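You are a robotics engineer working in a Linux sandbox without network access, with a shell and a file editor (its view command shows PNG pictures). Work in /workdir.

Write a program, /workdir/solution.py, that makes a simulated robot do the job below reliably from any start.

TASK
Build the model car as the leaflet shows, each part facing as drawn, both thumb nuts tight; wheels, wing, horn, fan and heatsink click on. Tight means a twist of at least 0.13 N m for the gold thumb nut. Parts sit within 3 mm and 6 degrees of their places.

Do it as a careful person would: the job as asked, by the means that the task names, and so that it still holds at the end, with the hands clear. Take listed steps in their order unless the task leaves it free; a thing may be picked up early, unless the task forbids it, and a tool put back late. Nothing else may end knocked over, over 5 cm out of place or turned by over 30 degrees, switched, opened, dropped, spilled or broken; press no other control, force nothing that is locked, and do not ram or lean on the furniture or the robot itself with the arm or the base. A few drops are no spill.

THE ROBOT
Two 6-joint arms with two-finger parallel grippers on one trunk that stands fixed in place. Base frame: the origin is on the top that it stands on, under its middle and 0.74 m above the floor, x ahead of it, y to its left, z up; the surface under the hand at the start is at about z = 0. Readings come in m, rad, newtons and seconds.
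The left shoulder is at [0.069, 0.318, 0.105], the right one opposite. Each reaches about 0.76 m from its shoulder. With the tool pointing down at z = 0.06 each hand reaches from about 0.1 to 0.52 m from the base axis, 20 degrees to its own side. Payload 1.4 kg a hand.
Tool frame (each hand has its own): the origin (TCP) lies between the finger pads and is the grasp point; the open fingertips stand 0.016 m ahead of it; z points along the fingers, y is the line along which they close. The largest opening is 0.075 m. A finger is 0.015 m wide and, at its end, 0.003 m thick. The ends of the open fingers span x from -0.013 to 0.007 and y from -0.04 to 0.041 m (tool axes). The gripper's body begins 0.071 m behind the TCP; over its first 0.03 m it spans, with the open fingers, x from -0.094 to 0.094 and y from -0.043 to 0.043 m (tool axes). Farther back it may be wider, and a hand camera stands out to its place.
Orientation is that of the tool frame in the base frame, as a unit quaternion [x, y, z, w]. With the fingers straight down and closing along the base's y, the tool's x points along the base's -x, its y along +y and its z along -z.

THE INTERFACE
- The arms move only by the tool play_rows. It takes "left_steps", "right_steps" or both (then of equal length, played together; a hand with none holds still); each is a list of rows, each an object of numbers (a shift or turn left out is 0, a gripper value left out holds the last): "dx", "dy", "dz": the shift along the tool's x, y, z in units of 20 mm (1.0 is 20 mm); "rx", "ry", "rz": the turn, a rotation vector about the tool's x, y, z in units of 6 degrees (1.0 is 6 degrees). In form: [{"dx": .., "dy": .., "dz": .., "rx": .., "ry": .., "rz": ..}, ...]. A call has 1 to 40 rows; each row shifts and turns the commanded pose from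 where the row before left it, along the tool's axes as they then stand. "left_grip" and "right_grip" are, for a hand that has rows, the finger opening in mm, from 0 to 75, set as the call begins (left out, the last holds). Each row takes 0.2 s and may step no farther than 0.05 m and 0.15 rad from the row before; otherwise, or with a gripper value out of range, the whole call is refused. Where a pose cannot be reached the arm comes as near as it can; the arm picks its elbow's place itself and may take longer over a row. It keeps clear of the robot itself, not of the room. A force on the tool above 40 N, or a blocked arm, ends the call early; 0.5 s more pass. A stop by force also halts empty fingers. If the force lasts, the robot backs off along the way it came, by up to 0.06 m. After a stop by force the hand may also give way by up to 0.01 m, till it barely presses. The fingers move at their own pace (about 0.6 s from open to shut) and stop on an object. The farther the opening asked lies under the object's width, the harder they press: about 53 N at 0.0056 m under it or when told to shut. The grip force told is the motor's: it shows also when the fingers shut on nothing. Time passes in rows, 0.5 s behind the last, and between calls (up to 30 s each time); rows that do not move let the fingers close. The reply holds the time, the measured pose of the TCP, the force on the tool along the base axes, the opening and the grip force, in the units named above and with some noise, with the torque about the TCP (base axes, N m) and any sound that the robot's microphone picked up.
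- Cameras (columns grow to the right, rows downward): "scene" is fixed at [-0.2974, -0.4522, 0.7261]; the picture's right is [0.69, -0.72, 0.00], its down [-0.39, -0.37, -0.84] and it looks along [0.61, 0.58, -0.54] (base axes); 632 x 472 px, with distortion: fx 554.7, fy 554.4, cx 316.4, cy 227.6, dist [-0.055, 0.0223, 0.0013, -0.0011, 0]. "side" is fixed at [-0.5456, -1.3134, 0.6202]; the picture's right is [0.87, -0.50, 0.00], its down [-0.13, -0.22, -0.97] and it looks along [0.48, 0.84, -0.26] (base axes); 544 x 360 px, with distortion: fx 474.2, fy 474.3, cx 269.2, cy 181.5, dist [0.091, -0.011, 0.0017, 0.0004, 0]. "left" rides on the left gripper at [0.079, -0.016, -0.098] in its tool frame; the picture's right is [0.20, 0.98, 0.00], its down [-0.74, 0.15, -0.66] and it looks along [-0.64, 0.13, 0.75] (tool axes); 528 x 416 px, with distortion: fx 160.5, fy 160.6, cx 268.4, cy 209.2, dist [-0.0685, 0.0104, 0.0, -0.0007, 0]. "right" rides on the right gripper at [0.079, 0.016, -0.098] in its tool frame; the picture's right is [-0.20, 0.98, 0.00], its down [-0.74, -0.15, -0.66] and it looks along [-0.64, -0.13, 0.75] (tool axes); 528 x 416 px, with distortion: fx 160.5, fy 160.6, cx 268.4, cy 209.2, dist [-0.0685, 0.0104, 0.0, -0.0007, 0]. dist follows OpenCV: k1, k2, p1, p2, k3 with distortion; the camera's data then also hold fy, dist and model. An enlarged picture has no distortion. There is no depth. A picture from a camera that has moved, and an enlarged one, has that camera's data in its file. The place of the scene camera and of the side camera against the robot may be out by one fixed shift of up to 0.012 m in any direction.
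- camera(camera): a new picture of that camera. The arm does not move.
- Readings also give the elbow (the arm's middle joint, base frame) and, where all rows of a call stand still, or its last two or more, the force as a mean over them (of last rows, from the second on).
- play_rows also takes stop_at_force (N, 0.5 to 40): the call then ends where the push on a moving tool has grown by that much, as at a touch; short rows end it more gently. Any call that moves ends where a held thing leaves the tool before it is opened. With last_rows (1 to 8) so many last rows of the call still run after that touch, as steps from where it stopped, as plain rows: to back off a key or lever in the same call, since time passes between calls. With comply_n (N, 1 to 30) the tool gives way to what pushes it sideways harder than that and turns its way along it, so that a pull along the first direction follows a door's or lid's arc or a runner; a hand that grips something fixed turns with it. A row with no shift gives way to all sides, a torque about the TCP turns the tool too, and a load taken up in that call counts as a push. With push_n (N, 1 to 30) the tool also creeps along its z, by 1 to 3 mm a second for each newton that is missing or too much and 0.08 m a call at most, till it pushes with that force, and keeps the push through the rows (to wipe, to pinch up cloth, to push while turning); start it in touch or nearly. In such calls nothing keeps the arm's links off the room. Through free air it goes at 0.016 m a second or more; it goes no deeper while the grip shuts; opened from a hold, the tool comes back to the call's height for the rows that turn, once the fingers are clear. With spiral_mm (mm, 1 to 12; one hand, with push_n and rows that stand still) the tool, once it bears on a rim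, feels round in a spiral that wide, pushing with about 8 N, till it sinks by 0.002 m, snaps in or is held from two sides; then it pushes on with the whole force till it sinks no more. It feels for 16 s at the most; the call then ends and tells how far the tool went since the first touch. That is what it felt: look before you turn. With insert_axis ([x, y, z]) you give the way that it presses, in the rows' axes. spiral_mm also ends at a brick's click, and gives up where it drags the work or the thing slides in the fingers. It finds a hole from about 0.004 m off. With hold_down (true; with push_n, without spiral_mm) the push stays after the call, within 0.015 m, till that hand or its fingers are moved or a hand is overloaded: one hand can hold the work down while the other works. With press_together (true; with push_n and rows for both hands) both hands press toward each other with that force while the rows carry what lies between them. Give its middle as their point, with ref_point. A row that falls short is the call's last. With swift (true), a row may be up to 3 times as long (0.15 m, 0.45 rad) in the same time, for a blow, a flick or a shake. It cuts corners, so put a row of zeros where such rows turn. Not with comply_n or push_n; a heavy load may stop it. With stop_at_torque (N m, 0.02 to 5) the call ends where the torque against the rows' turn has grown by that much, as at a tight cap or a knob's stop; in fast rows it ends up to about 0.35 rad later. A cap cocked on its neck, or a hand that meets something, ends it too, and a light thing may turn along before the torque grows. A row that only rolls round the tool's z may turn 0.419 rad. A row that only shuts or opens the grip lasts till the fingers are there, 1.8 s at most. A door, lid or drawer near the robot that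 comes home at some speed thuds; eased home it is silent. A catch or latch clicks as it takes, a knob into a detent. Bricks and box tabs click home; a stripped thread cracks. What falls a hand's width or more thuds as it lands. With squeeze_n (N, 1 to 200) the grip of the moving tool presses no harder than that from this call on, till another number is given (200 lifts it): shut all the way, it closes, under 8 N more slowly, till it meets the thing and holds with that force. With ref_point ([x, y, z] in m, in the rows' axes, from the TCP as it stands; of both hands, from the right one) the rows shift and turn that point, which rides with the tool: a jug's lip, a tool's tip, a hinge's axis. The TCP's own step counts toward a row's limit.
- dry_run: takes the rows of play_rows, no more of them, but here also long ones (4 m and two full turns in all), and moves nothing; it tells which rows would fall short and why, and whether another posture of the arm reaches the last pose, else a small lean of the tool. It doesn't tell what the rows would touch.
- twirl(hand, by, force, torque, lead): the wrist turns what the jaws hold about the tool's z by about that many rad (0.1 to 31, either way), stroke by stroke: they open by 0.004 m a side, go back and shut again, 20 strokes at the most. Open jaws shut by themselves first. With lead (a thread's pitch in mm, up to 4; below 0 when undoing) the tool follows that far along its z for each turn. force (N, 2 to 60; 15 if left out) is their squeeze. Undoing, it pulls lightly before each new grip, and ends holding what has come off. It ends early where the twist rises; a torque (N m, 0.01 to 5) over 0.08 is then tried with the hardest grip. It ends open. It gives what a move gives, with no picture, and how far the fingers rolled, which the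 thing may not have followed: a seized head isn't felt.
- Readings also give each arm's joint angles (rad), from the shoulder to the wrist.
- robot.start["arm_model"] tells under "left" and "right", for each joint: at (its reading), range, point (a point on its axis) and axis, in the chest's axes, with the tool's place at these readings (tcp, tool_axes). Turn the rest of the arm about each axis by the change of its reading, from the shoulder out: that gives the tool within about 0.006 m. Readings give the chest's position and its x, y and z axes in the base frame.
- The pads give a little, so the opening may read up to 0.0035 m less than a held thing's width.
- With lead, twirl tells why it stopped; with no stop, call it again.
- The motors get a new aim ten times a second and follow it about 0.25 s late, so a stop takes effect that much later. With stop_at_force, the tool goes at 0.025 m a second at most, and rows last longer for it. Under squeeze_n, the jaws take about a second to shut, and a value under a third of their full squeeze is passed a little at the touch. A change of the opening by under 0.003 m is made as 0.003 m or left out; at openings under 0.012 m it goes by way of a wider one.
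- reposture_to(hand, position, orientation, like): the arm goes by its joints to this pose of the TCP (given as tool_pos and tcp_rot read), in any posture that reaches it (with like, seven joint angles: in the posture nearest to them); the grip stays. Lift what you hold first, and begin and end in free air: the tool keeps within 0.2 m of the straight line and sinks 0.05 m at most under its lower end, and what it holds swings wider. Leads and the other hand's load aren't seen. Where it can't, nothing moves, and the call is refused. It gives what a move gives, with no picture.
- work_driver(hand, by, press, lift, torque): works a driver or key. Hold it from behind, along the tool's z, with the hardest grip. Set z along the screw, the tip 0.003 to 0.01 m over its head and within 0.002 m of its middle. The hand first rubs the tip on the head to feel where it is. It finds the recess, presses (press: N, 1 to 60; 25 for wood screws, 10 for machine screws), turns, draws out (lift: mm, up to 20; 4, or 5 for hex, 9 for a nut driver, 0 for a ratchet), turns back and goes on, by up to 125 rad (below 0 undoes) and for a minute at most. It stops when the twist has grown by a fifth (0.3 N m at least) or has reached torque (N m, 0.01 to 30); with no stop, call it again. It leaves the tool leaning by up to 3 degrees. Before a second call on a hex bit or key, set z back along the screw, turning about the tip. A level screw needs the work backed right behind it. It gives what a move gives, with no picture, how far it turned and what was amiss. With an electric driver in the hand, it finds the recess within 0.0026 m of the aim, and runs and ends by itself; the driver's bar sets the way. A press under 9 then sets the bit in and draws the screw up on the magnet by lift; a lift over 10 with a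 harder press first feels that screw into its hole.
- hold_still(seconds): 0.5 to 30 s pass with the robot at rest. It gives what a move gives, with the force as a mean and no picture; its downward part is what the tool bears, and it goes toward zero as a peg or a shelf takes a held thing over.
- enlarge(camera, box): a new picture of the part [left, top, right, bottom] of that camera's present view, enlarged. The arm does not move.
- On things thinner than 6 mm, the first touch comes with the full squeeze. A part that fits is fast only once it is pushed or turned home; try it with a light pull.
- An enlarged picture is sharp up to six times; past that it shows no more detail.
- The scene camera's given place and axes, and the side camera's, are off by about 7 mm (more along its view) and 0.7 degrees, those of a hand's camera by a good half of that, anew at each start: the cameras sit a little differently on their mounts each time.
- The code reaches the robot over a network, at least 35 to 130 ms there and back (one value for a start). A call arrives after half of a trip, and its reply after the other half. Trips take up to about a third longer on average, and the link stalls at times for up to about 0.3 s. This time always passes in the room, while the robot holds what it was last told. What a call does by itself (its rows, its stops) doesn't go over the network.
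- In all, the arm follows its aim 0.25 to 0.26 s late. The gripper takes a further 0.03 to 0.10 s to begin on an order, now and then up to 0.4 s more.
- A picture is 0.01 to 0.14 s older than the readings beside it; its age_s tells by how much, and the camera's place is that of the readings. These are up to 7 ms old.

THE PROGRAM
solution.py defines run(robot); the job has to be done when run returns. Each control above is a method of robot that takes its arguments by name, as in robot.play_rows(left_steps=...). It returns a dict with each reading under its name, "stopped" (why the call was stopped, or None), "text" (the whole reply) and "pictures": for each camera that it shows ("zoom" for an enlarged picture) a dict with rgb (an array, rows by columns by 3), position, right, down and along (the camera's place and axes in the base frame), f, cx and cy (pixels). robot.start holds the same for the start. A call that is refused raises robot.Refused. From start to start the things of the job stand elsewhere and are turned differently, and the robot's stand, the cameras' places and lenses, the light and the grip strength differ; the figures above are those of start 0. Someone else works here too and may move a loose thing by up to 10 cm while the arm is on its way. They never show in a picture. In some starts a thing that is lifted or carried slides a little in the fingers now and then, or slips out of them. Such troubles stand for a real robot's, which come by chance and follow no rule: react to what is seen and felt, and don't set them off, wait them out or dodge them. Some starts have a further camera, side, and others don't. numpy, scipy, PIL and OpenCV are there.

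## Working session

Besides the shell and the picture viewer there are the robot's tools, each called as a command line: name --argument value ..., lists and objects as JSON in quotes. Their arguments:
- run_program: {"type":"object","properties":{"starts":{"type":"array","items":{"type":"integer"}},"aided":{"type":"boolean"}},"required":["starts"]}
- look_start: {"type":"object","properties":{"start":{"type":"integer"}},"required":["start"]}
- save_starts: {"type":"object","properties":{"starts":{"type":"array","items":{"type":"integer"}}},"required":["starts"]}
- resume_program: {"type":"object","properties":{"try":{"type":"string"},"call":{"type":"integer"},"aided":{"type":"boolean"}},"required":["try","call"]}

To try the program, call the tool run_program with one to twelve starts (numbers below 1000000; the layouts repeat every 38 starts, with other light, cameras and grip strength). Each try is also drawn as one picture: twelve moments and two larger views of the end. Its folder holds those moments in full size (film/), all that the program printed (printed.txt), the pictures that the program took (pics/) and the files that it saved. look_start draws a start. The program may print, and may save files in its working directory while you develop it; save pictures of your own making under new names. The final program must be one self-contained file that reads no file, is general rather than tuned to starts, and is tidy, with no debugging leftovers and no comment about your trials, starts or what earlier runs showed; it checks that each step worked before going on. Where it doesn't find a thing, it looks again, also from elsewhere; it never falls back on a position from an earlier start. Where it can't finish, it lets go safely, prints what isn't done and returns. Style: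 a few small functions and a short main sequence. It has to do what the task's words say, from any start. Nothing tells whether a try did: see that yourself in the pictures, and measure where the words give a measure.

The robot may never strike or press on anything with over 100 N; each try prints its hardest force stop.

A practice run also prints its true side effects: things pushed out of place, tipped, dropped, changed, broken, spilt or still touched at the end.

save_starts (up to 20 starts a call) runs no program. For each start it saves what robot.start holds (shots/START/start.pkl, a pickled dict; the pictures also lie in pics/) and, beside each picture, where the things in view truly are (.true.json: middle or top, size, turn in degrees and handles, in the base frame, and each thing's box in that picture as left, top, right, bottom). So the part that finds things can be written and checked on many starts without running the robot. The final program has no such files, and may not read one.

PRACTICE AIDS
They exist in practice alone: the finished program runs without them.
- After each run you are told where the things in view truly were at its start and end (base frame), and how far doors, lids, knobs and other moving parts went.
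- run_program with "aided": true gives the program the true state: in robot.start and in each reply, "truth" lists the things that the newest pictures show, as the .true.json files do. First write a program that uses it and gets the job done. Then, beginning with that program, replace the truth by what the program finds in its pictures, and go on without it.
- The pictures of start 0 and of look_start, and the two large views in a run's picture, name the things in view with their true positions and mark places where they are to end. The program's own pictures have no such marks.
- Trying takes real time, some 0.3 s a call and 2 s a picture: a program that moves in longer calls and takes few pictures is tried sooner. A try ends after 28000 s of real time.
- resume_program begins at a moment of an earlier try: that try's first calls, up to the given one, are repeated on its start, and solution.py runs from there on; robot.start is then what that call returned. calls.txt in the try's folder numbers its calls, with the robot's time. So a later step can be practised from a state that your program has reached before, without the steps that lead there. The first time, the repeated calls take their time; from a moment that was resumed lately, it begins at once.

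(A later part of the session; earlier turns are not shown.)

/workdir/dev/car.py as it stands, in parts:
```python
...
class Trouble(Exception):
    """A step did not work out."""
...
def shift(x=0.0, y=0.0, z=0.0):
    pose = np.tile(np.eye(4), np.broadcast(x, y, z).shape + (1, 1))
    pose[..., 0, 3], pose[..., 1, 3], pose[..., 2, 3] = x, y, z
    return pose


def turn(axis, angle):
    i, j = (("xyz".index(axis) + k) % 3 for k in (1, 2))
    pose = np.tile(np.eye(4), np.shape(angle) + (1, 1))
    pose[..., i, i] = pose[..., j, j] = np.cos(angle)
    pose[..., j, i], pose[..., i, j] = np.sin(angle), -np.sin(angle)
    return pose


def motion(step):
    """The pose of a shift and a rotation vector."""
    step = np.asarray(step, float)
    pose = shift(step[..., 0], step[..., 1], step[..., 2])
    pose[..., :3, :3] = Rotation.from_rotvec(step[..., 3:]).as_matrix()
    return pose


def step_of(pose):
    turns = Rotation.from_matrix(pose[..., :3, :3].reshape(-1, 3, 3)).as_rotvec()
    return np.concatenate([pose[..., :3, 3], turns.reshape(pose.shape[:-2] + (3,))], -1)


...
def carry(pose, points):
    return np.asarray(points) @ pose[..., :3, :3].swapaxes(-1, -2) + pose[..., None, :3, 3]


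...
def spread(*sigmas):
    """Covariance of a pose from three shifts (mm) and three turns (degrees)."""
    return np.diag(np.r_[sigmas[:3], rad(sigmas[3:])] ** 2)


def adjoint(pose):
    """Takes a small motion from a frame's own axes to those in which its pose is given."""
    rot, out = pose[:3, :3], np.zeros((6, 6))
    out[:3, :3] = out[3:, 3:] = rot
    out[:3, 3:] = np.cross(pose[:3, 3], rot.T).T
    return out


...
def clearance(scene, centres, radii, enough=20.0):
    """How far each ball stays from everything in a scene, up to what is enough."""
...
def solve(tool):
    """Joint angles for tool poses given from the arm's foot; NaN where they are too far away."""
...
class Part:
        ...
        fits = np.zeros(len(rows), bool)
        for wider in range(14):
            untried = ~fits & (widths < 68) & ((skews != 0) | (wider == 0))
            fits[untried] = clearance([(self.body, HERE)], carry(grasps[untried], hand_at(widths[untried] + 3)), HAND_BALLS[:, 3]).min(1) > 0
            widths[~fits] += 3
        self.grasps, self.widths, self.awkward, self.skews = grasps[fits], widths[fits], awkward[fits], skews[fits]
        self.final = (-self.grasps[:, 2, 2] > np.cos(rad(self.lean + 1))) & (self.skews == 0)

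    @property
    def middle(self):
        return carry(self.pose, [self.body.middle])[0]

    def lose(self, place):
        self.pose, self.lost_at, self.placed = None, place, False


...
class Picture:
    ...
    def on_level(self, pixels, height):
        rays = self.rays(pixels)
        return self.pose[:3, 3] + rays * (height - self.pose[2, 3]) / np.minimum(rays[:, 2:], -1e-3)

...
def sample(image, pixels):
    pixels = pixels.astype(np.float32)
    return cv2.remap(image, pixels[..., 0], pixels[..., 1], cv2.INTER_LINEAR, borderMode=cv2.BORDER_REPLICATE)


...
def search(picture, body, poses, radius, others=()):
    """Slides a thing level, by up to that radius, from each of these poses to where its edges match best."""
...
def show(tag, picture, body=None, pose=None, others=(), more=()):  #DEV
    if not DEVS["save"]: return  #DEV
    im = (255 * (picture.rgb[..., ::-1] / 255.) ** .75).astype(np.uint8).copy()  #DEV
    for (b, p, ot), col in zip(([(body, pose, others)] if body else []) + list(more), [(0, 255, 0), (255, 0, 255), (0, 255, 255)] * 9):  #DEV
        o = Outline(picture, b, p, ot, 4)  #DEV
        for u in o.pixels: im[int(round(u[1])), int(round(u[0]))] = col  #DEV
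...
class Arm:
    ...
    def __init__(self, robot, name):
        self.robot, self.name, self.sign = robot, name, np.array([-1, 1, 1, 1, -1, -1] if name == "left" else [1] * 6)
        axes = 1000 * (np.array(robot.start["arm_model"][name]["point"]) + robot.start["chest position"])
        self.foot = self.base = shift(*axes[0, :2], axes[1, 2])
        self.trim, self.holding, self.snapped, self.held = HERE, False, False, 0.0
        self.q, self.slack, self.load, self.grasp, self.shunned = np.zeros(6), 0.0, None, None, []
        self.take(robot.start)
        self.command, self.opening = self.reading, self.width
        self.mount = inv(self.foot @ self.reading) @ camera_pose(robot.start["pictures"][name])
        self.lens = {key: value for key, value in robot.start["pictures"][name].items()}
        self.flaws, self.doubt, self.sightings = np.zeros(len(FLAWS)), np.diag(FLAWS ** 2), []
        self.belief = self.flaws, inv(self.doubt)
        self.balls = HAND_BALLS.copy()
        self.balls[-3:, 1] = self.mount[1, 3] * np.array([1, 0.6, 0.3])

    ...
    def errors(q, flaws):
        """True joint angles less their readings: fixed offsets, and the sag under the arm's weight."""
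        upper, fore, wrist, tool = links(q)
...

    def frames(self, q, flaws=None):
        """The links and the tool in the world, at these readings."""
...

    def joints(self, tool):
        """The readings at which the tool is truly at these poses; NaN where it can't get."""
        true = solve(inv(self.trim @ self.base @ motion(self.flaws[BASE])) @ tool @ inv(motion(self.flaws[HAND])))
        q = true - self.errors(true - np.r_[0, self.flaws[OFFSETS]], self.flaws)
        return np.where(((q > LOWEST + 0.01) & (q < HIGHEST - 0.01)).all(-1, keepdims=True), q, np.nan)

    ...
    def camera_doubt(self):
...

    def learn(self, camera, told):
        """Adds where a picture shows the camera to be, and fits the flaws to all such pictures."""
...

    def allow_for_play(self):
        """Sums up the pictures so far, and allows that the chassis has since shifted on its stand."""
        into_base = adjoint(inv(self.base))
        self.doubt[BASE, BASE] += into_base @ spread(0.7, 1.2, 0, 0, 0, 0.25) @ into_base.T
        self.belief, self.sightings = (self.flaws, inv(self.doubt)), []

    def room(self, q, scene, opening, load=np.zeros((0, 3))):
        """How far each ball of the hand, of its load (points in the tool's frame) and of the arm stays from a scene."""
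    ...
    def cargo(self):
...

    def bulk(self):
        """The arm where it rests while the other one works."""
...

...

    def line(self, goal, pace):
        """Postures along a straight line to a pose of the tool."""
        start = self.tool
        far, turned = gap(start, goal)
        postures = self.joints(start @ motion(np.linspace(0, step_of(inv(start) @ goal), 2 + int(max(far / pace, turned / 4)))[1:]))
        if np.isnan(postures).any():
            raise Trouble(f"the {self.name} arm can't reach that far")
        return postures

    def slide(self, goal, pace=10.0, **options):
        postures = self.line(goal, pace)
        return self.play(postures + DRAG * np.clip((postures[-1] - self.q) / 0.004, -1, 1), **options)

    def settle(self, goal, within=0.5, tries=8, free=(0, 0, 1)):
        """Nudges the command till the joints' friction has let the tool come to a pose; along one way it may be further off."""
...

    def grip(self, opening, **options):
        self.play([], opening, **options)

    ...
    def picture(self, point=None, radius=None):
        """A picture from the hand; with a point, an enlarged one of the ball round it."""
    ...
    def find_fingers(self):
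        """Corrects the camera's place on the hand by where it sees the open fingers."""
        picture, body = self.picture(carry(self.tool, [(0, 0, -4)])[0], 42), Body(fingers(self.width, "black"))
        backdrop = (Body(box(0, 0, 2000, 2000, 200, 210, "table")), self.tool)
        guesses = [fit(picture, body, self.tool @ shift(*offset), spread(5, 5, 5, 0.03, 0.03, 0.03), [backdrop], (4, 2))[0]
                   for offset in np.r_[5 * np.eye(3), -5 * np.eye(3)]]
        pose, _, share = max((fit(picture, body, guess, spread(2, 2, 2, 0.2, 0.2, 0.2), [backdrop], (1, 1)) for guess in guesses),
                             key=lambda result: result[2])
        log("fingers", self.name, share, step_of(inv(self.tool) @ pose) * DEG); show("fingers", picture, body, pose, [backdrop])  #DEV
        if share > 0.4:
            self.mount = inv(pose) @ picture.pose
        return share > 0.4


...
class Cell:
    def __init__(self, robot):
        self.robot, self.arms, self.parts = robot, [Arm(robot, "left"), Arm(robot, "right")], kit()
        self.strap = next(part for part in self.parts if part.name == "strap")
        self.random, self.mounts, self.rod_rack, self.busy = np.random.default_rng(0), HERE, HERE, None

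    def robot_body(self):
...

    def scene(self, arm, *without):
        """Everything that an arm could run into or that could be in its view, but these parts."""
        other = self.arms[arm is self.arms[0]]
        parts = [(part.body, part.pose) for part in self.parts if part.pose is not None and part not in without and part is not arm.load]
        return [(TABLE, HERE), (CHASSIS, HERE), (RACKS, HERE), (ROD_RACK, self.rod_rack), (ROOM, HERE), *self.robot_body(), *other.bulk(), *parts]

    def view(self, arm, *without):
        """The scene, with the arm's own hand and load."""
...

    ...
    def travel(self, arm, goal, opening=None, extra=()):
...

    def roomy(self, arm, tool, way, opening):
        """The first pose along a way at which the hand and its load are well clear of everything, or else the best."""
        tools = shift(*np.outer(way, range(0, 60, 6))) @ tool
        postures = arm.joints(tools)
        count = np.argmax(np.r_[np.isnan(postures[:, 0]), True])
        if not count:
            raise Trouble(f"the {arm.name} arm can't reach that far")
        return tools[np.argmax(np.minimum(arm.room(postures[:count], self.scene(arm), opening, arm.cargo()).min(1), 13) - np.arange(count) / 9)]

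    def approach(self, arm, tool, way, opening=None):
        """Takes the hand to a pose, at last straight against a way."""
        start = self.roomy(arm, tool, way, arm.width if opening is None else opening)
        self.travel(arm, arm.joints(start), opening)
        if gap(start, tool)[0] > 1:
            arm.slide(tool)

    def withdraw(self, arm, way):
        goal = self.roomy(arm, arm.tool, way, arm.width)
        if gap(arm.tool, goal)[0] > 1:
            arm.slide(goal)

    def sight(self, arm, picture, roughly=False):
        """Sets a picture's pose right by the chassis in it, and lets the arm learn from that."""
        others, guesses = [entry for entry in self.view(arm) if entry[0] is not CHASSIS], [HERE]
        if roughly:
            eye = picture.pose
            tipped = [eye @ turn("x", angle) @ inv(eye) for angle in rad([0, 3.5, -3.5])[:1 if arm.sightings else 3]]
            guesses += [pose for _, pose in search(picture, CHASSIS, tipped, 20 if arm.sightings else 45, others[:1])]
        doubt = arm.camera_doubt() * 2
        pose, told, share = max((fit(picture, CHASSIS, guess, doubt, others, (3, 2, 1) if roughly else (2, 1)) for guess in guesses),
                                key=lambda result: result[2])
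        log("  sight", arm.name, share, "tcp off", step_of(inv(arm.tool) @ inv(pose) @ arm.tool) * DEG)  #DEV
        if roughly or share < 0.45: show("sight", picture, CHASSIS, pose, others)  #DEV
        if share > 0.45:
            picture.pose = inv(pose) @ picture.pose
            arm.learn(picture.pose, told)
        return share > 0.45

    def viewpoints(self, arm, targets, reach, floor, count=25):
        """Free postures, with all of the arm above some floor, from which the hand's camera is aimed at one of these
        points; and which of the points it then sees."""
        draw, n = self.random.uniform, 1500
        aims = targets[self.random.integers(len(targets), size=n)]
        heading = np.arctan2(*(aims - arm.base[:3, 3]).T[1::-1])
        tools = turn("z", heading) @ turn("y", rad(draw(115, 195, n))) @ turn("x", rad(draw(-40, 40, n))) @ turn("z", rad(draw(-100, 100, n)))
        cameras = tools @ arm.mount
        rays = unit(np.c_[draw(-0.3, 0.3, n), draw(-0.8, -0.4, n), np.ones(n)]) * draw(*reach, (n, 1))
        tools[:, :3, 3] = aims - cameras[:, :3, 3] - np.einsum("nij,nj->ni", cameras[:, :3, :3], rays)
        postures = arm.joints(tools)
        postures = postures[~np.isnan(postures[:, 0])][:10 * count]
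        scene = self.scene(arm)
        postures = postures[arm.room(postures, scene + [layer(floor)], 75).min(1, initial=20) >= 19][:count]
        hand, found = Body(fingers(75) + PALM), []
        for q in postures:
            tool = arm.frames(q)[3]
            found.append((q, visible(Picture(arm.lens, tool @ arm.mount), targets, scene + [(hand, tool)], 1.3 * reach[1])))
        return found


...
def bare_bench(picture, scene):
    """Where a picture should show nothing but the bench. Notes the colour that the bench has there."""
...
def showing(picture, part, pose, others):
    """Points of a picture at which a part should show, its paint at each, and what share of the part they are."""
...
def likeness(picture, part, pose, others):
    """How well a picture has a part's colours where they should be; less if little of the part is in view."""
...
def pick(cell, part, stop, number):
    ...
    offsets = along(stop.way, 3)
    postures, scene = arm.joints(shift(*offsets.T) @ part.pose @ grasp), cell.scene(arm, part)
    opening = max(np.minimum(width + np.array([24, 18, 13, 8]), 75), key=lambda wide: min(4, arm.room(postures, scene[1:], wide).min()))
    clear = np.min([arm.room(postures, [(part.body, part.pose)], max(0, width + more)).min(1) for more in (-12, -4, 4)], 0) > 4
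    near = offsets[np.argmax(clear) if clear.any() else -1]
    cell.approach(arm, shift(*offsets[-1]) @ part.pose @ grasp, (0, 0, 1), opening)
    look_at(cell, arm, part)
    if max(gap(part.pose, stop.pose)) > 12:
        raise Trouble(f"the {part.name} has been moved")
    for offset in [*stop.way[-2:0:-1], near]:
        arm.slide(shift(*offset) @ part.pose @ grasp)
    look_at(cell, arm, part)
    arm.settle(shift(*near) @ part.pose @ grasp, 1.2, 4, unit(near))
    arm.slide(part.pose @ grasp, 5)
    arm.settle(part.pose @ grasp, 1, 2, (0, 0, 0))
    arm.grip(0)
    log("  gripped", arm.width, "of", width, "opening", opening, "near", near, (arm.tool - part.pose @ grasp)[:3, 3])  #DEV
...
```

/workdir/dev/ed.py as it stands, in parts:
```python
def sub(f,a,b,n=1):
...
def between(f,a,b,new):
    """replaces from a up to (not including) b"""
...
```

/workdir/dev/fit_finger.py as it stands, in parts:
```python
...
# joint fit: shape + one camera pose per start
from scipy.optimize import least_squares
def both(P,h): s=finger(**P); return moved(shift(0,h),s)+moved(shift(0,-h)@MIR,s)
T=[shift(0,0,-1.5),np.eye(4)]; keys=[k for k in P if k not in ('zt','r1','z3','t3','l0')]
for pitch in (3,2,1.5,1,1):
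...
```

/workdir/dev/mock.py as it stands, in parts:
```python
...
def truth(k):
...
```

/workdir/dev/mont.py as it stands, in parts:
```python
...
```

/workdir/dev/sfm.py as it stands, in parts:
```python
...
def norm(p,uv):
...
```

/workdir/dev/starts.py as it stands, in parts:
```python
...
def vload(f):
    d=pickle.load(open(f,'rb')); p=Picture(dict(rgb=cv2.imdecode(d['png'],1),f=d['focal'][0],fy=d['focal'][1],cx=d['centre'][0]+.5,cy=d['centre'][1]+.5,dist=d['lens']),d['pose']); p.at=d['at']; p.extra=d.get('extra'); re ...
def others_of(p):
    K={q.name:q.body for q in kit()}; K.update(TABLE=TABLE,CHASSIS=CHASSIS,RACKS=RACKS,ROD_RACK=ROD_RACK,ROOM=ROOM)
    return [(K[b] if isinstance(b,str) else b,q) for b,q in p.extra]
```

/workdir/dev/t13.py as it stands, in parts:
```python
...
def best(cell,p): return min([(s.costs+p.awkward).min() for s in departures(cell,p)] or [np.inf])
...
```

```bash
cd /workdir; for d in runs/0[34]*; do [ -f $d/log.txt ] || continue; echo "$(basename $d | sed 's/start//') g$(grep -c 'gripped' $d/log.txt) $(grep 'slipped out\|has been moved\|not where' $d/log.txt | grep TROUBLE | sed 's/.*TROUBLE the //; s/ has slipped.*/:SLIP/; s/ has been moved/:mv/; s/ is not where.*/:nw/' | uniq | tr '\n' ' ')"; done | awk '{if ($2!="g0" && $2!="g1") print}' | tail -42 | tr '\n' ';'; echo; for d in runs/04[0-5]*; do awk -v d=$(basename $d) '/slid\?/{gsub(/[\[\]]/," "); if ($6>$5+0.15 && $6>0.45) print d,$1,$5,$6,$7,$9,$11}' $d/log.txt; done | head; uptime
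```

```text
031_0 g18 heatsink:mv wheel:nw ;032_0 g7 ;036_11 g2 ;036_16 g3 ;036_3 g9 ;036_6 g2 ;040_41 g6 speed controller:nw ;040_44 g6 ;040_49 g9 bumper:nw ;040_58 g7 fan:SLIP ;040_59 g10 fan:nw heatsink:SLIP ;042_79 g25 ;042_82 g5 fan:nw ;042_97 g19 motor:nw fan:nw ;044_100 g2 ;044_109 g2 ;044_80 g2 speed controller:nw ;044_98 g2 ;045_114 g3 receiver:nw motor:nw ;045_115 g7 bumper:mv ;045_116 g18 battery:SLIP battery:nw ;045_118 g4 ;045_119 g7 receiver:nw ;045_122 g11 wing:SLIP motor:nw ;045_123 g9 ;045_127 g4 receiver:nw motor:nw ;045_128 g15 motor:nw battery:nw thumb nut:nw ;045_130 g17 ;045_132 g2 servo:mv servo:nw receiver:mv receiver:nw ;045_133 g5 receiver:nw speed controller:mv motor:nw ;
042_start79 466 0.54 0.75 -1.38 2.06 -9.76
042_start79 1569 0.21 0.59 -7.42 -3.34 7.62
042_start79 1577 0.0 0.71 0.82 -0.9 -0.7
042_start97 204 0.48 0.65 1.07 -1.43 -10.32
042_start97 1300 0.58 0.76 1.47 -5.64 -0.99
042_start97 1305 0.43 0.76 -0.34 1.77 -2.31
045_start123 174 0.32 0.48 -2.61 5.39 2.89
045_start127 217 0.51 0.67 7.98 0.61 -27.36
045_start127 232 0.49 0.71 -6.52 3.03 24.61
 01:14:49 up  9:23,  0 users,  load average: 0.64, 0.66, 0.57awk: fatal: cannot open file `runs/043_start4/log.txt' for reading: No such file or directory
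```

```bash
cd /workdir; for d in runs/042_start79 runs/045_start1{16,19,30}; do echo $(basename $d) $(awk '/plan servo/{f=1} f && / sight /{print $6}' $d/log.txt | python3 -c "
import sys,numpy as np; a=np.array(sys.stdin.read().split(),float); print(len(a),np.percentile(a,[0,5,25,50,75,100]))"); done;  awk '/plan servo/{f=1} f && /in hand/{print $6}' runs/042_start79/log.txt runs/045_start1{16,28,30}/log.txt | python3 -c "
import sys,numpy as np; a=np.array(sys.stdin.read().split(),float); print(len(a),np.percentile(a,[0,2,5,25,50,75,100]))"; python3 dev/mont.py /tmp/a.png 3 0.9 $(ls runs/045_start130/v*hand_wing*.jpg | sed -n '1p;2p;4p') $(ls runs/045_start132/v*look_receiver*.jpg | head -2) $(ls runs/045_start132/v*askew*.jpg | head -1)
```

```text
042_start79 119 [0.32 0.449 0.49 0.53 0.59 0.71 ]
045_start116 92 [0.45 0.49 0.54 0.57 0.6 0.69]
045_start119 81 [0.16 0.2 0.23 0.24 0.26 0.63]
045_start130 112 [0. 0.1925 0.47 0.56 0.62 0.8 ]
247 [0.16   0.3528 0.443  0.57   0.65   0.72   0.9   ]
```

View /tmp/a.png

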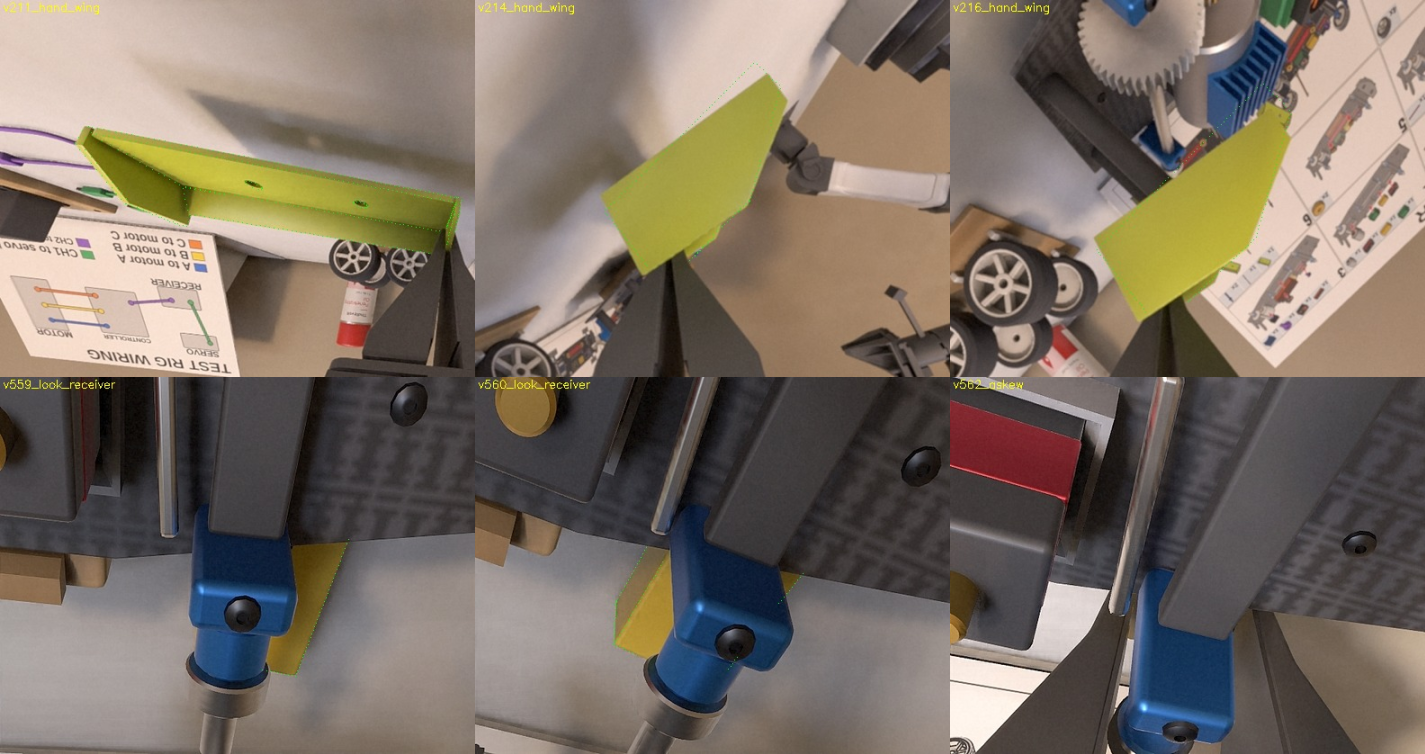

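```bash
cd /workdir; cp -r dev/src dev/src_045; cat dev/ed.py; sed -n 1,20p dev/src/10_geometry.py; sed -n 148,206p dev/src/10_geometry.py; cat dev/src/20_kinematics.py | head -12
```

```text
def sub(f,a,b,n=1):
    import glob
    f=glob.glob('/workdir/dev/src/'+f+'*')[0]
    s=open(f).read(); assert s.count(a)>=1,(f,a); assert n==0 or s.count(a)==1,('many',f,a); open(f,'w').write(s.replace(a,b))
def between(f,a,b,new):
    """replaces from a up to (not including) b"""
    import glob
    f=glob.glob('/workdir/dev/src/'+f+'*')[0]
    s=open(f).read(); i=s.index(a); j=len(s) if b is None else s.index(b,i+1); open(f,'w').write(s[:i]+new+s[j:])
import itertools
import re

import cv2
import numpy as np
from scipy.spatial.transform import Rotation

cv2.setNumThreads(1)
inv, norm, rad = np.linalg.inv, np.linalg.norm, np.radians


class Trouble(Exception):
    """A step did not work out."""


class Impasse(Trouble):
    """A step did not work out, and is not likely to at another try."""


# ---------------------------------------------------------------- geometry
class Body:
    """Solids that move as one."""

    def __init__(self, solids):
        self.solids, self.corners = solids, np.concatenate([solid.corners for solid in solids])
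        self.lows, self.highs = (np.array([end(solid.corners, 0) for solid in solids]) for end in (np.min, np.max))
        self.low, self.high = self.lows.min(0), self.highs.max(0)
        self.middle, self.radius = (self.low + self.high) / 2, norm(self.high - self.low) / 2

    def skin(self, spacing):
        """Points along all edges, about that far apart."""
        ends = np.concatenate([solid.ends for solid in self.solids])
        points = np.concatenate([np.linspace(a, b, 2 + int(norm(b - a) / spacing)) for a, b in ends])
        points = points[np.argsort(-norm(points - self.middle, axis=1), kind="stable")]
        return points[np.unique(np.round(points / spacing), axis=0, return_index=True)[1]]


def cast(scene, eye, rays):
    """First hit of each ray in a scene of (body, pose): how far along it, the paint and the normal."""
    reach, paints = np.full(len(rays), np.inf), np.full(len(rays), "any", "U8")
    normals, lengths = np.zeros((len(rays), 3)), norm(rays, axis=1)
    for body, pose in scene:
        start, ways = (eye - pose[:3, 3]) @ pose[:3, :3], rays @ pose[:3, :3]
        middles, sizes = (body.lows + body.highs) / 2 - start, ((body.highs - body.lows) ** 2).sum(1) / 4
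        passing = np.maximum(middles @ ways.T / lengths, 0) ** 2 >= ((middles ** 2).sum(1) - sizes)[:, None]
        for k in np.flatnonzero(passing.any(1)):
            solid, near = body.solids[k], np.flatnonzero(passing[k])
            slope = ways[near] @ solid.normals.T
            cuts = (solid.levels - solid.normals @ start) / np.where(slope == 0, 1e-12, slope)
            entries = np.where(slope < 0, cuts, -np.inf)
            entry = entries.max(1)
            hit = (entry > 0) & (entry < np.minimum(np.where(slope < 0, np.inf, cuts).min(1), reach[near]))
            reach[near[hit]], paints[near[hit]] = entry[hit], solid.paint
            normals[near[hit]] = solid.normals[entries[hit].argmax(1)] @ pose[:3, :3].T
    return reach, paints, normals


def clearance(scene, centres, radii, enough=20.0):
    """How far each ball stays from everything in a scene, up to what is enough."""
    points, radii = centres.reshape(-1, 3), np.broadcast_to(radii, centres.shape[:-1]).ravel()
    room = np.full(len(points), enough)
    for body, pose in scene:
        local = (points - pose[:3, 3]) @ pose[:3, :3]
        near = np.flatnonzero(outside(local, body.low, body.high) < room + radii)
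        local = local[near]
        for solid, low, high in zip(body.solids, body.lows, body.highs) if len(near) else ():
            bound = outside(local, low, high) - radii[near]
            close = np.flatnonzero(bound < room[near])
            if len(close):
                beyond = (local[close] @ solid.normals.T - solid.levels).max(1) - radii[near[close]]
                room[near[close]] = np.minimum(room[near[close]], np.where(beyond < -radii[near[close]], beyond, np.maximum(beyond, bound[close])))
    return room.reshape(centres.shape[:-1])


def outside(points, low, high):
    excess = points - np.clip(points, low, high)
    return np.sqrt(np.einsum("ij,ij->i", excess, excess))


# ---------------------------------------------------------------- the arm's links

SHOULDER, UPPER, FORE, CRANK, WRIST = 20.0, 264.0, 252.24, 0.2402, 74.0
TOOL = shift(44.0, 0, 166.3)
LOWEST = np.array([-2.0, -1.536, 0.4, -1.536, -1.536, -2.059])
HIGHEST = np.array([2.0, 2.059, 3.054, 1.536, 1.536, 2.059])


def links(q):
    """Frames of the upper arm, the forearm, the wrist and the tool, from the arm's foot."""
    q = np.moveaxis(np.asarray(q), -1, 0)
    upper = turn("z", q[0]) @ shift(SHOULDER) @ turn("y", q[1])
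```

```bash
cd /workdir; export OMP_NUM_THREADS=1; python3 - <<'E'
s=open('dev/starts.py').read()
s=s.replace("""def others_of(p):
    K={q.name:q.body for q in kit()};""","""KK={}
def others_of(p):
    if not KK: KK.update({q.name:q.body for q in kit()})
    K=KK;""")
open('dev/starts.py','w').write(s)
E
cat > dev/t21.py <<'E'
# candidates of the recogniser in saved suspect pictures, with labels
import sys; from mock import *
import glob,re,random
DEVS['save']=False
half=int(sys.argv[1]); random.seed(1); out=[]
K={q.name:q for q in kit() if q.slot is None}
runs=sorted(glob.glob('/workdir/runs/04[245]_*'))
for d in runs[half::2]:
    k=int(d.split('start')[-1]); T=[t for t in truth(k) if t.slot is None and t.pose is not None]
    fs=sorted(glob.glob(d+'/v*.pkl'),key=lambda f:int(re.search(r'/v(\d+)_',f).group(1)))
    n=next((i for i,f in enumerate(fs) if '_look_' in f),len(fs)); fs=[f for f in fs[:n] if re.search(r'/v\d+_(dark|grey|yellow|orange|red|blue|green|purple|lime)_',f)]
    good=[f for f in fs if float(f[:-4].split('_')[-1])>.16]; rest=[f for f in fs if f not in good]
    for f in random.sample(good,min(len(good),24))+random.sample(rest,min(len(rest),7)):
        tint=re.search(r'/v\d+_([a-z]+)_',f).group(1); p=vload(f)
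        ot=[e for e in others_of(p) if getattr(e[0],'name',None) not in K]; bare_bench(p,ot)
        for name,part in K.items():
            if tint not in part.tints: continue
            point=p.on_level(p.size/2,part.body.middle[2])[0]
            yaws=np.arange(0,359/len(part.folds),360/(24 if part.body.radius<45 else 48))
            poses=shift(*point[:2])@turn('z',rad(yaws))@shift(*-part.body.middle[:2])
            for _,guess in search(p,part.body,poses,14+.4*part.body.radius,ot)[:3]:
                pose,_,share=fit(p,part.body,guess,spread(4,4,1.2,.3,.3,8),ot,(3,2,1),6)
                if share<.2 or (clearance(ot[1:],carry(pose,part.skin),0)<0).mean()>=.2: continue
                px,pa,sh=showing(p,part,pose,ot)
                if len(px)<20: continue
                mid=carry(pose,[part.body.middle])[0]
                lab=min([(norm((mid-t.middle)[:2]),gap(pose@part.folds,t.pose)[1].min()) for t in T if t.name==name],default=None)
                other=min([(norm((mid-t.middle)[:2]),t.name) for t in T],default=None)
                out.append(dict(f=f,name=name,pose=pose,share=share,shown=sh,paints=pa,rgb=sample(p.rgb,px[None])[0]/p.white,lab=lab,other=other,old=likeness(p,part,pose,ot),far=norm(mid-p.pose[:3,3])))
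    pickle.dump(out,open(f'/tmp/cands{half}.pkl','wb'))
print('done',len(out))
E
cd dev; (python3 t21.py 0 > /tmp/t21_0.txt 2>&1 &) ; (python3 t21.py 1 > /tmp/t21_1.txt 2>&1 &) ; sleep 2; echo started
```

```text
started
```

```bash
cd /workdir; for r in 042_start79 045_start116 045_start130; do grep "FITTED\|flaws right\|CMP servo" runs/$r/log.txt | sed 's/flaws right.*/bear/; s/CMP servo.*/survey/; s/FITTED //' | awk '{c=substr($1,2); cpu=substr($3,2)+0; printf "%s:%d/%d ", $4, c-p, cpu-pc; p=c; pc=cpu}'; echo; done; awk '{print $3}' runs/042_start79/calls.txt | sort | uniq -c | sort -rn | head -5; head -3 runs/042_start79/calls.txt | cut -c1-150; X="suspect\|\] view \|direct \|CMP\|sight\|in hand\|slid" W=120 N=44 dev/at 042_start79 1480 1780
```

```text
bear:50/8 survey:403/100 servo:56/7 receiver:105/15 speed:37/5 motor:39/8 battery:48/3 fan:86/11 horn:55/5 heatsink:71/5 bumper:26/5 strap:32/2 thumb:274/10 thumb:133/9 wing:64/5 aerial:34/6 body:69/10 body:37/3 wheel:66/6 wheel:52/9 wheel:98/4 wheel:66/8 
bear:50/8 survey:131/35 servo:81/13 receiver:32/2 speed:39/5 motor:41/6 battery:71/6 fan:39/6 horn:63/5 heatsink:40/4 bumper:32/5 strap:36/3 thumb:148/10 thumb:148/12 wing:69/10 
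bear:50/7 survey:53/18 servo:165/34 receiver:37/4 speed:40/5 motor:40/8 battery:43/3 fan:35/5 horn:33/4 heatsink:46/8 bumper:55/10 strap:32/2 thumb:161/11 thumb:143/9 
   1904 s
1 5.2 s play_rows
2 6.0 s reposture_to
3 9.8 s play_rows
[1485] rack 0.61 [-0.43 1.3 -0.98]
[1485] look aerial [0.66 0.69] [-0.42 1.49 -1.11 -0.3 -4.39 0.2 ] at [84.58 261.49 3.89 -0.3 -4.39 0.2 ]
[1487] rack 0.61 [-0.62 0.97 -0.47]
[1487] look aerial [0.67 0.72] [-0.22 -0.45 0.76 2.09 2.63 0.07] at [84.3 261.04 4.64 1.78 -1.76 0.34]
[1492] gripped 3.6 of 4.4 opening 28.4 near [0. 0. 35.] [-0.21 -0.08 -1.46]
[1503] aligned [-0.54 -0.03 17.28 -0.05 0.14 -0.01]
[1504] entering [0.44 -0.13 15.65 -0.11 -0.04 0.07]
[1506] bore 5 moved [0.66 0.32 -15.06] 1.27 F [-3.1, 3.9, 0.0]
[1508] pushed [-1.28 0.46 -0.21 0.02 1.46 0.26]
[1512] INSPECT aerial [0.66 0.67 0.71 0.7 ] 0.77 [-0.53 -0.04 0.15 0.43 -0.78 0.63]
[1513] FITTED aerial
[1513] plan body post left total 0.97 seat way [0. 0. 35.] width 6.9 tilt 24.0 awk 0.27 0.35 0.35
[1518] rack 0.62 [-0.2 0.02 -1.34]
[1518] look body post [0.68 0.69] [-0.24 0.08 -1.35 -0.39 -0.05 0.26] at [84.76 310.08 3.65 -0.39 -0.05 0.26]
[1520] rack 0.6 [-0.14 0.01 -1.58]
[1520] look body post [0.71 0.7 ] [0.11 0.04 -0.22 -0.02 0.01 0.05] at [84.87 310.11 3.43 -0.41 -0.04 0.31]
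[1522] gripped 11.0 of 6.9 opening 30.9 near [0. 0. 26.25] [-0.05 -0.81 -0.12]
[1524] TROUBLE the fingers missed the body post
[1524] plan body post left total 0.98 seat way [0. 0. 35.] width 6.9 tilt 24.0 awk 0.27 0.36 0.35
[1529] rack 0.51 [-0.95 0.36 -0.79]
[1529] look body post [0.69 0.68] [-0.69 0.27 0.74 0.65 -0.19 0.06] at [84.17 310.38 4.17 0.24 -0.23 0.37]
[1531] rack 0.5 [-0.59 0.51 -0.59]
[1531] look body post [0.74 0.75] [0.25 0.37 0.24 0.3 -0.09 -0.01] at [84.41 310.75 4.41 0.54 -0.32 0.36]
[1536] gripped 11.0 of 6.9 opening 30.9 near [0. 0. 26.25] [0.43 0.16 -1.03]
[1538] TROUBLE the fingers missed the body post
[1538] plan body post left total 1.04 seat way [0. 0. 35.] width 6.9 tilt 24.0 awk 0.27 0.41 0.35
[1543] rack 0.55 [-0.9 -0.13 -1.31]
[1543] look body post [0.61 0.65] [-0.55 -0.75 -0.75 -1.46 0.11 -0.24] at [83.88 310. 3.65 -0.92 -0.21 0.12]
[1545] rack 0.55 [-1.18 0.43 -0.34]
[1545] look body post [0.67 0.65] [-0.25 0.38 0.95 -0.24 -0.14 0.09] at [83.63 310.4 4.6 -1.16 -0.35 0.21]
[1549] gripped 11.2 of 6.9 opening 30.9 near [0. 0. 26.25] [-0.88 -0.01 -2.29]
[1551] TROUBLE the fingers missed the body post
[1551] plan body post left total 1.26 seat way [0. 0. 35.] width 6.9 tilt 24.0 awk 0.27 0.43 0.56
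[1556] rack 0.5 [-0.67 0.16 -1.18]
[1556] look body post [0.68 0.68] [0.93 0.05 -0.75 1.08 0.65 -0.05] at [84.56 310.43 3.85 -0.08 0.31 0.16]
[1558] rack 0.52 [-0.57 0.26 -1.42]
[1558] look body post [0.74 0.74] [0.1 0.06 -0.23 -0.01 0.02 -0.02] at [84.66 310.5 3.63 -0.09 0.33 0.14]
[1562] gripped 5.6 of 6.9 opening 30.9 near [0. 0. 23.33] [0.55 1.16 -0.63]
[1572] aligned [0.14 0.37 16.09 0.21 0.05 0.01]
[1573] entering [0.44 -0.11 12.41 0.12 -0.02 0.12]
[1575] bore 5 moved [0.6 1.64 -9.35] 1.26 F [-0.1, 0.1, 2.8]
[1577] pushed [1.01 -0.13 1.09 0.43 -1.45 0.08]
[1581] INSPECT body post [0.76 0.78 0.74 0.76] 0.73 [0.64 0.36 -0.07 -0.07 -0.44 -0.03]
[1582] FITTED body post
```

```bash
cd /workdir; cat > /tmp/e1.py <<'E'
import sys; sys.path.insert(0,'/workdir/dev')
from ed import *
sub('10','from scipy.spatial.transform import Rotation','from scipy.optimize import least_squares\nfrom scipy.spatial import ConvexHull\nfrom scipy.spatial.transform import Rotation')
# ---- arm
between('50','    def joints(self, tool):','    @property\n    def posture','''    def joints(self, tool, margin=0.01):
        """The readings at which the tool is truly at these poses; NaN where it can't get."""
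        true = solve(inv(self.trim @ self.base @ motion(self.flaws[BASE])) @ tool @ inv(motion(self.flaws[HAND])))
        q = true - self.errors(true - np.r_[0, self.flaws[OFFSETS]], self.flaws)
        return np.where(((q > LOWEST + margin) & (q < HIGHEST - margin)).all(-1, keepdims=True), q, np.nan)

    def nearest(self, tool):
        """The readings that bring the tool to a pose or, if that is just out of reach, close to it."""
        q = self.joints(tool, -0.25)
        if not np.isnan(q[0]):
            found = least_squares(lambda q: step_of(inv(tool) @ self.frames(q)[3]) * (1, 1, 1, 50, 50, 50),
                                  np.clip(q, LOWEST + 0.011, HIGHEST - 0.011), bounds=(LOWEST + 0.01, HIGHEST - 0.01), max_nfev=8)
            if norm(found.fun) < 6:
                return found.x
        raise Trouble(f"the {self.name} arm can't reach that far")

''')
between('50','    def line(self, goal, pace):','    def slide','''    def steps(self, goal, pace):
        """Poses of the tool along a straight line to a goal."""
        start = self.tool
        far, turned = gap(start, goal)
        return start @ motion(np.linspace(0, step_of(inv(start) @ goal), 2 + int(max(far / pace, turned / 4)))[1:])

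    def line(self, goal, pace):
        tools = self.steps(goal, pace)
        return np.array([self.nearest(tool) if np.isnan(q[0]) else q for tool, q in zip(tools, self.joints(tools))])

''')
sub('50','''    def grip(self, opening''','''    def ease(self, goal, pace=9.0):
        """Goes to a pose by stages, so that the hand doesn't stray, nor press on if something is in its way."""
        for tool in self.steps(goal, pace):
            self.slide(tool, 4.5)
            log("    ease", (self.tool - tool)[:3, 3])  #DEV
            if gap(self.tool, tool)[0] > 5.5:
                raise Trouble(f"something is in the way of the {self.name} hand")
            self.settle(tool, 1.2, 2, (0, 0, 0))

    def grip(self, opening''')
sub('50','''    def allow_for_play(self):
        """Sums up the pictures so far, and allows that the chassis has since shifted on its stand."""
        into_base = adjoint(inv(self.base))
        self.doubt[BASE, BASE] += into_base @ spread(0.7, 1.2, 0, 0, 0, 0.25) @ into_base.T''','''    def allow_for_play(self, times=1):
        """Sums up the pictures so far, and allows that the chassis has since shifted on its stand."""
        into_base = adjoint(inv(self.base))
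        self.doubt[BASE, BASE] += times ** 2 * into_base @ spread(0.7, 1.2, 0, 0, 0, 0.25) @ into_base.T''')
sub('50','self.trim, self.holding, self.snapped, self.held = HERE, False, False, 0.0','self.trim, self.holding, self.snapped, self.held, self.unsure = HERE, False, False, 0.0, 1.0')
# ---- cell
sub('60','self.random, self.mounts, self.rod_rack, self.busy = np.random.default_rng(0), HERE, HERE, None','self.random, self.mounts, self.bench, self.rod_rack, self.busy = np.random.default_rng(0), HERE, HERE, HERE, None')
sub('60','(RACKS, HERE), (ROD_RACK, self.rod_rack), (ROOM, HERE), *self.robot_body(), *other.bulk()','(RACKS, self.bench), (ROD_RACK, self.rod_rack), (ROOM, self.bench), *self.robot_body(), *other.bulk()')
between('60','    def roomy(self','    def viewpoints','''    def roomy(self, arm, tool, way, opening):
        """The first pose along a way at which the hand and its load are well clear of everything, or else the best."""
        tools = shift(*np.outer(way, range(0, 60, 6))) @ tool
        postures = arm.joints(tools, -0.02)
        count = np.argmax(np.r_[np.isnan(postures[:, 0]), True])
        if not count:
            return tool
        rooms = arm.room(postures[:count], self.scene(arm), opening, arm.cargo()).min(1)
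        rooms[np.minimum.accumulate(rooms) < min(1, rooms[0] - 2)] = -np.inf
        return tools[np.argmax(np.minimum(rooms, 13) - np.arange(count) / 9)]

    def approach(self, arm, tool, way, opening=None):
        """Takes the hand to a pose, at last straight against a way."""
        start = self.roomy(arm, tool, way, arm.width if opening is None else opening)
        self.travel(arm, arm.nearest(start), opening)
        if gap(start, tool)[0] > 1:
            arm.slide(tool)

    def withdraw(self, arm, way):
        goal = self.roomy(arm, arm.tool, way, arm.width)
        if gap(arm.tool, goal)[0] > 1:
            arm.slide(goal)

    def back_off(self, arm):
        """Takes the empty hand away from what it was at: back along its fingers, then up."""
        self.withdraw(arm, -arm.tool[:3, 2])
        self.withdraw(arm, UP)

    def sight(self, arm, picture, roughly=False):
        """Sets a picture's pose right by the chassis in it, and lets the arm learn from that."""
        others, guesses = [entry for entry in self.view(arm) if entry[0] is not CHASSIS], [HERE]
        if roughly:
            eye = picture.pose
            tipped = [eye @ turn("x", angle) @ inv(eye) for angle in rad([0, 3.5, -3.5])[:1 if arm.sightings else 3]]
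            guesses += [pose for _, pose in search(picture, CHASSIS, tipped, 20 if arm.sightings else 45, others[:1])]
        doubt = arm.camera_doubt() * 2
        pose, told, share = max((fit(picture, CHASSIS, guess, doubt, others, (3, 2, 1) if roughly else (2, 1)) for guess in guesses),
                                key=lambda result: result[2])
        log("  sight", arm.name, share, "tcp off", step_of(inv(arm.tool) @ inv(pose) @ arm.tool) * DEG)  #DEV
        if roughly or share < 0.38: show("sight", picture, CHASSIS, pose, others)  #DEV
        if share < 0.38 and not roughly:
            guesses = [HERE] + [pose for _, pose in search(picture, CHASSIS, turn("z", rad([0, -2, 2])), 22, others)]
            pose, told, share = max((fit(picture, CHASSIS, guess, doubt + spread(3, 4, 0, 0, 0, 1), others, (4, 2, 1)) for guess in guesses),
                                    key=lambda result: result[2] * (len(result[1].nonzero()[0]) > 0))
            log("  PUSHED?", share, step_of(pose) * DEG)  #DEV
            if share < 0.45:
                return
            self.follow(shift(*pose[:2, 3]) @ turn("z", step_of(pose)[5]))
        if share > (0.45 if roughly else 0.38):
            picture.pose = inv(pose) @ picture.pose
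            arm.learn(picture.pose, told)

    def follow(self, pose):
        """Takes the world frame along with the chassis, which has been pushed to a pose."""
        self.mounts, self.bench, self.rod_rack = inv(pose) @ np.array([self.mounts, self.bench, self.rod_rack])
        for arm in self.arms:
            arm.base = inv(pose) @ arm.base
            arm.allow_for_play(2)
        for part in self.parts:
            if part.pose is not None and not part.placed:
                part.pose = inv(pose) @ part.pose

''')
sub('60',"key=lambda result: result[2] * (len(result[1].nonzero()[0]) > 0))","key=lambda result: result[2])")
E
python3 /tmp/e1.py; cat /tmp/t21_*.txt; grep -n "slot" dev/src/[789]*.py | cut -c1-170
```

```text
dev/src/80_plan.py:49:    if part.slot is not None and gap(pose, part.slot)[0] < 8:
dev/src/80_plan.py:73:    if part.slot is None and part.pose[2, 3] < 6 and part.pose[2, 2] > 0.95:
dev/src/90_handle.py:9:    picture = arm.picture(part.slot[:3, 3] + 0.6 * part.body.middle, 80)
dev/src/90_handle.py:12:    log("  rack", share, carry(cell.rod_rack, [part.slot[:3, 3]])[0] - part.slot[:3, 3])  #DEV
dev/src/90_handle.py:13:    return picture, [cell.rod_rack @ part.slot @ turn("x", lean) for lean in rad([0, 3])], spread(0.4, 0.4, 0.2, 2, 2, 0.1)
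dev/src/90_handle.py:18:    racked = part.slot is not None and gap(part.pose, part.slot)[0] < 10
dev/src/90_handle.py:28:    if part.slot is None:
dev/src/90_handle.py:88:        if part.slot is None:
dev/src/90_handle.py:508:            elif part.slot is None and hemmed_in(cell, part):
dev/src/90_handle.py:526:            if later.slot is None and not later.fitted and (later.pose is not None or part is cell.strap):
```

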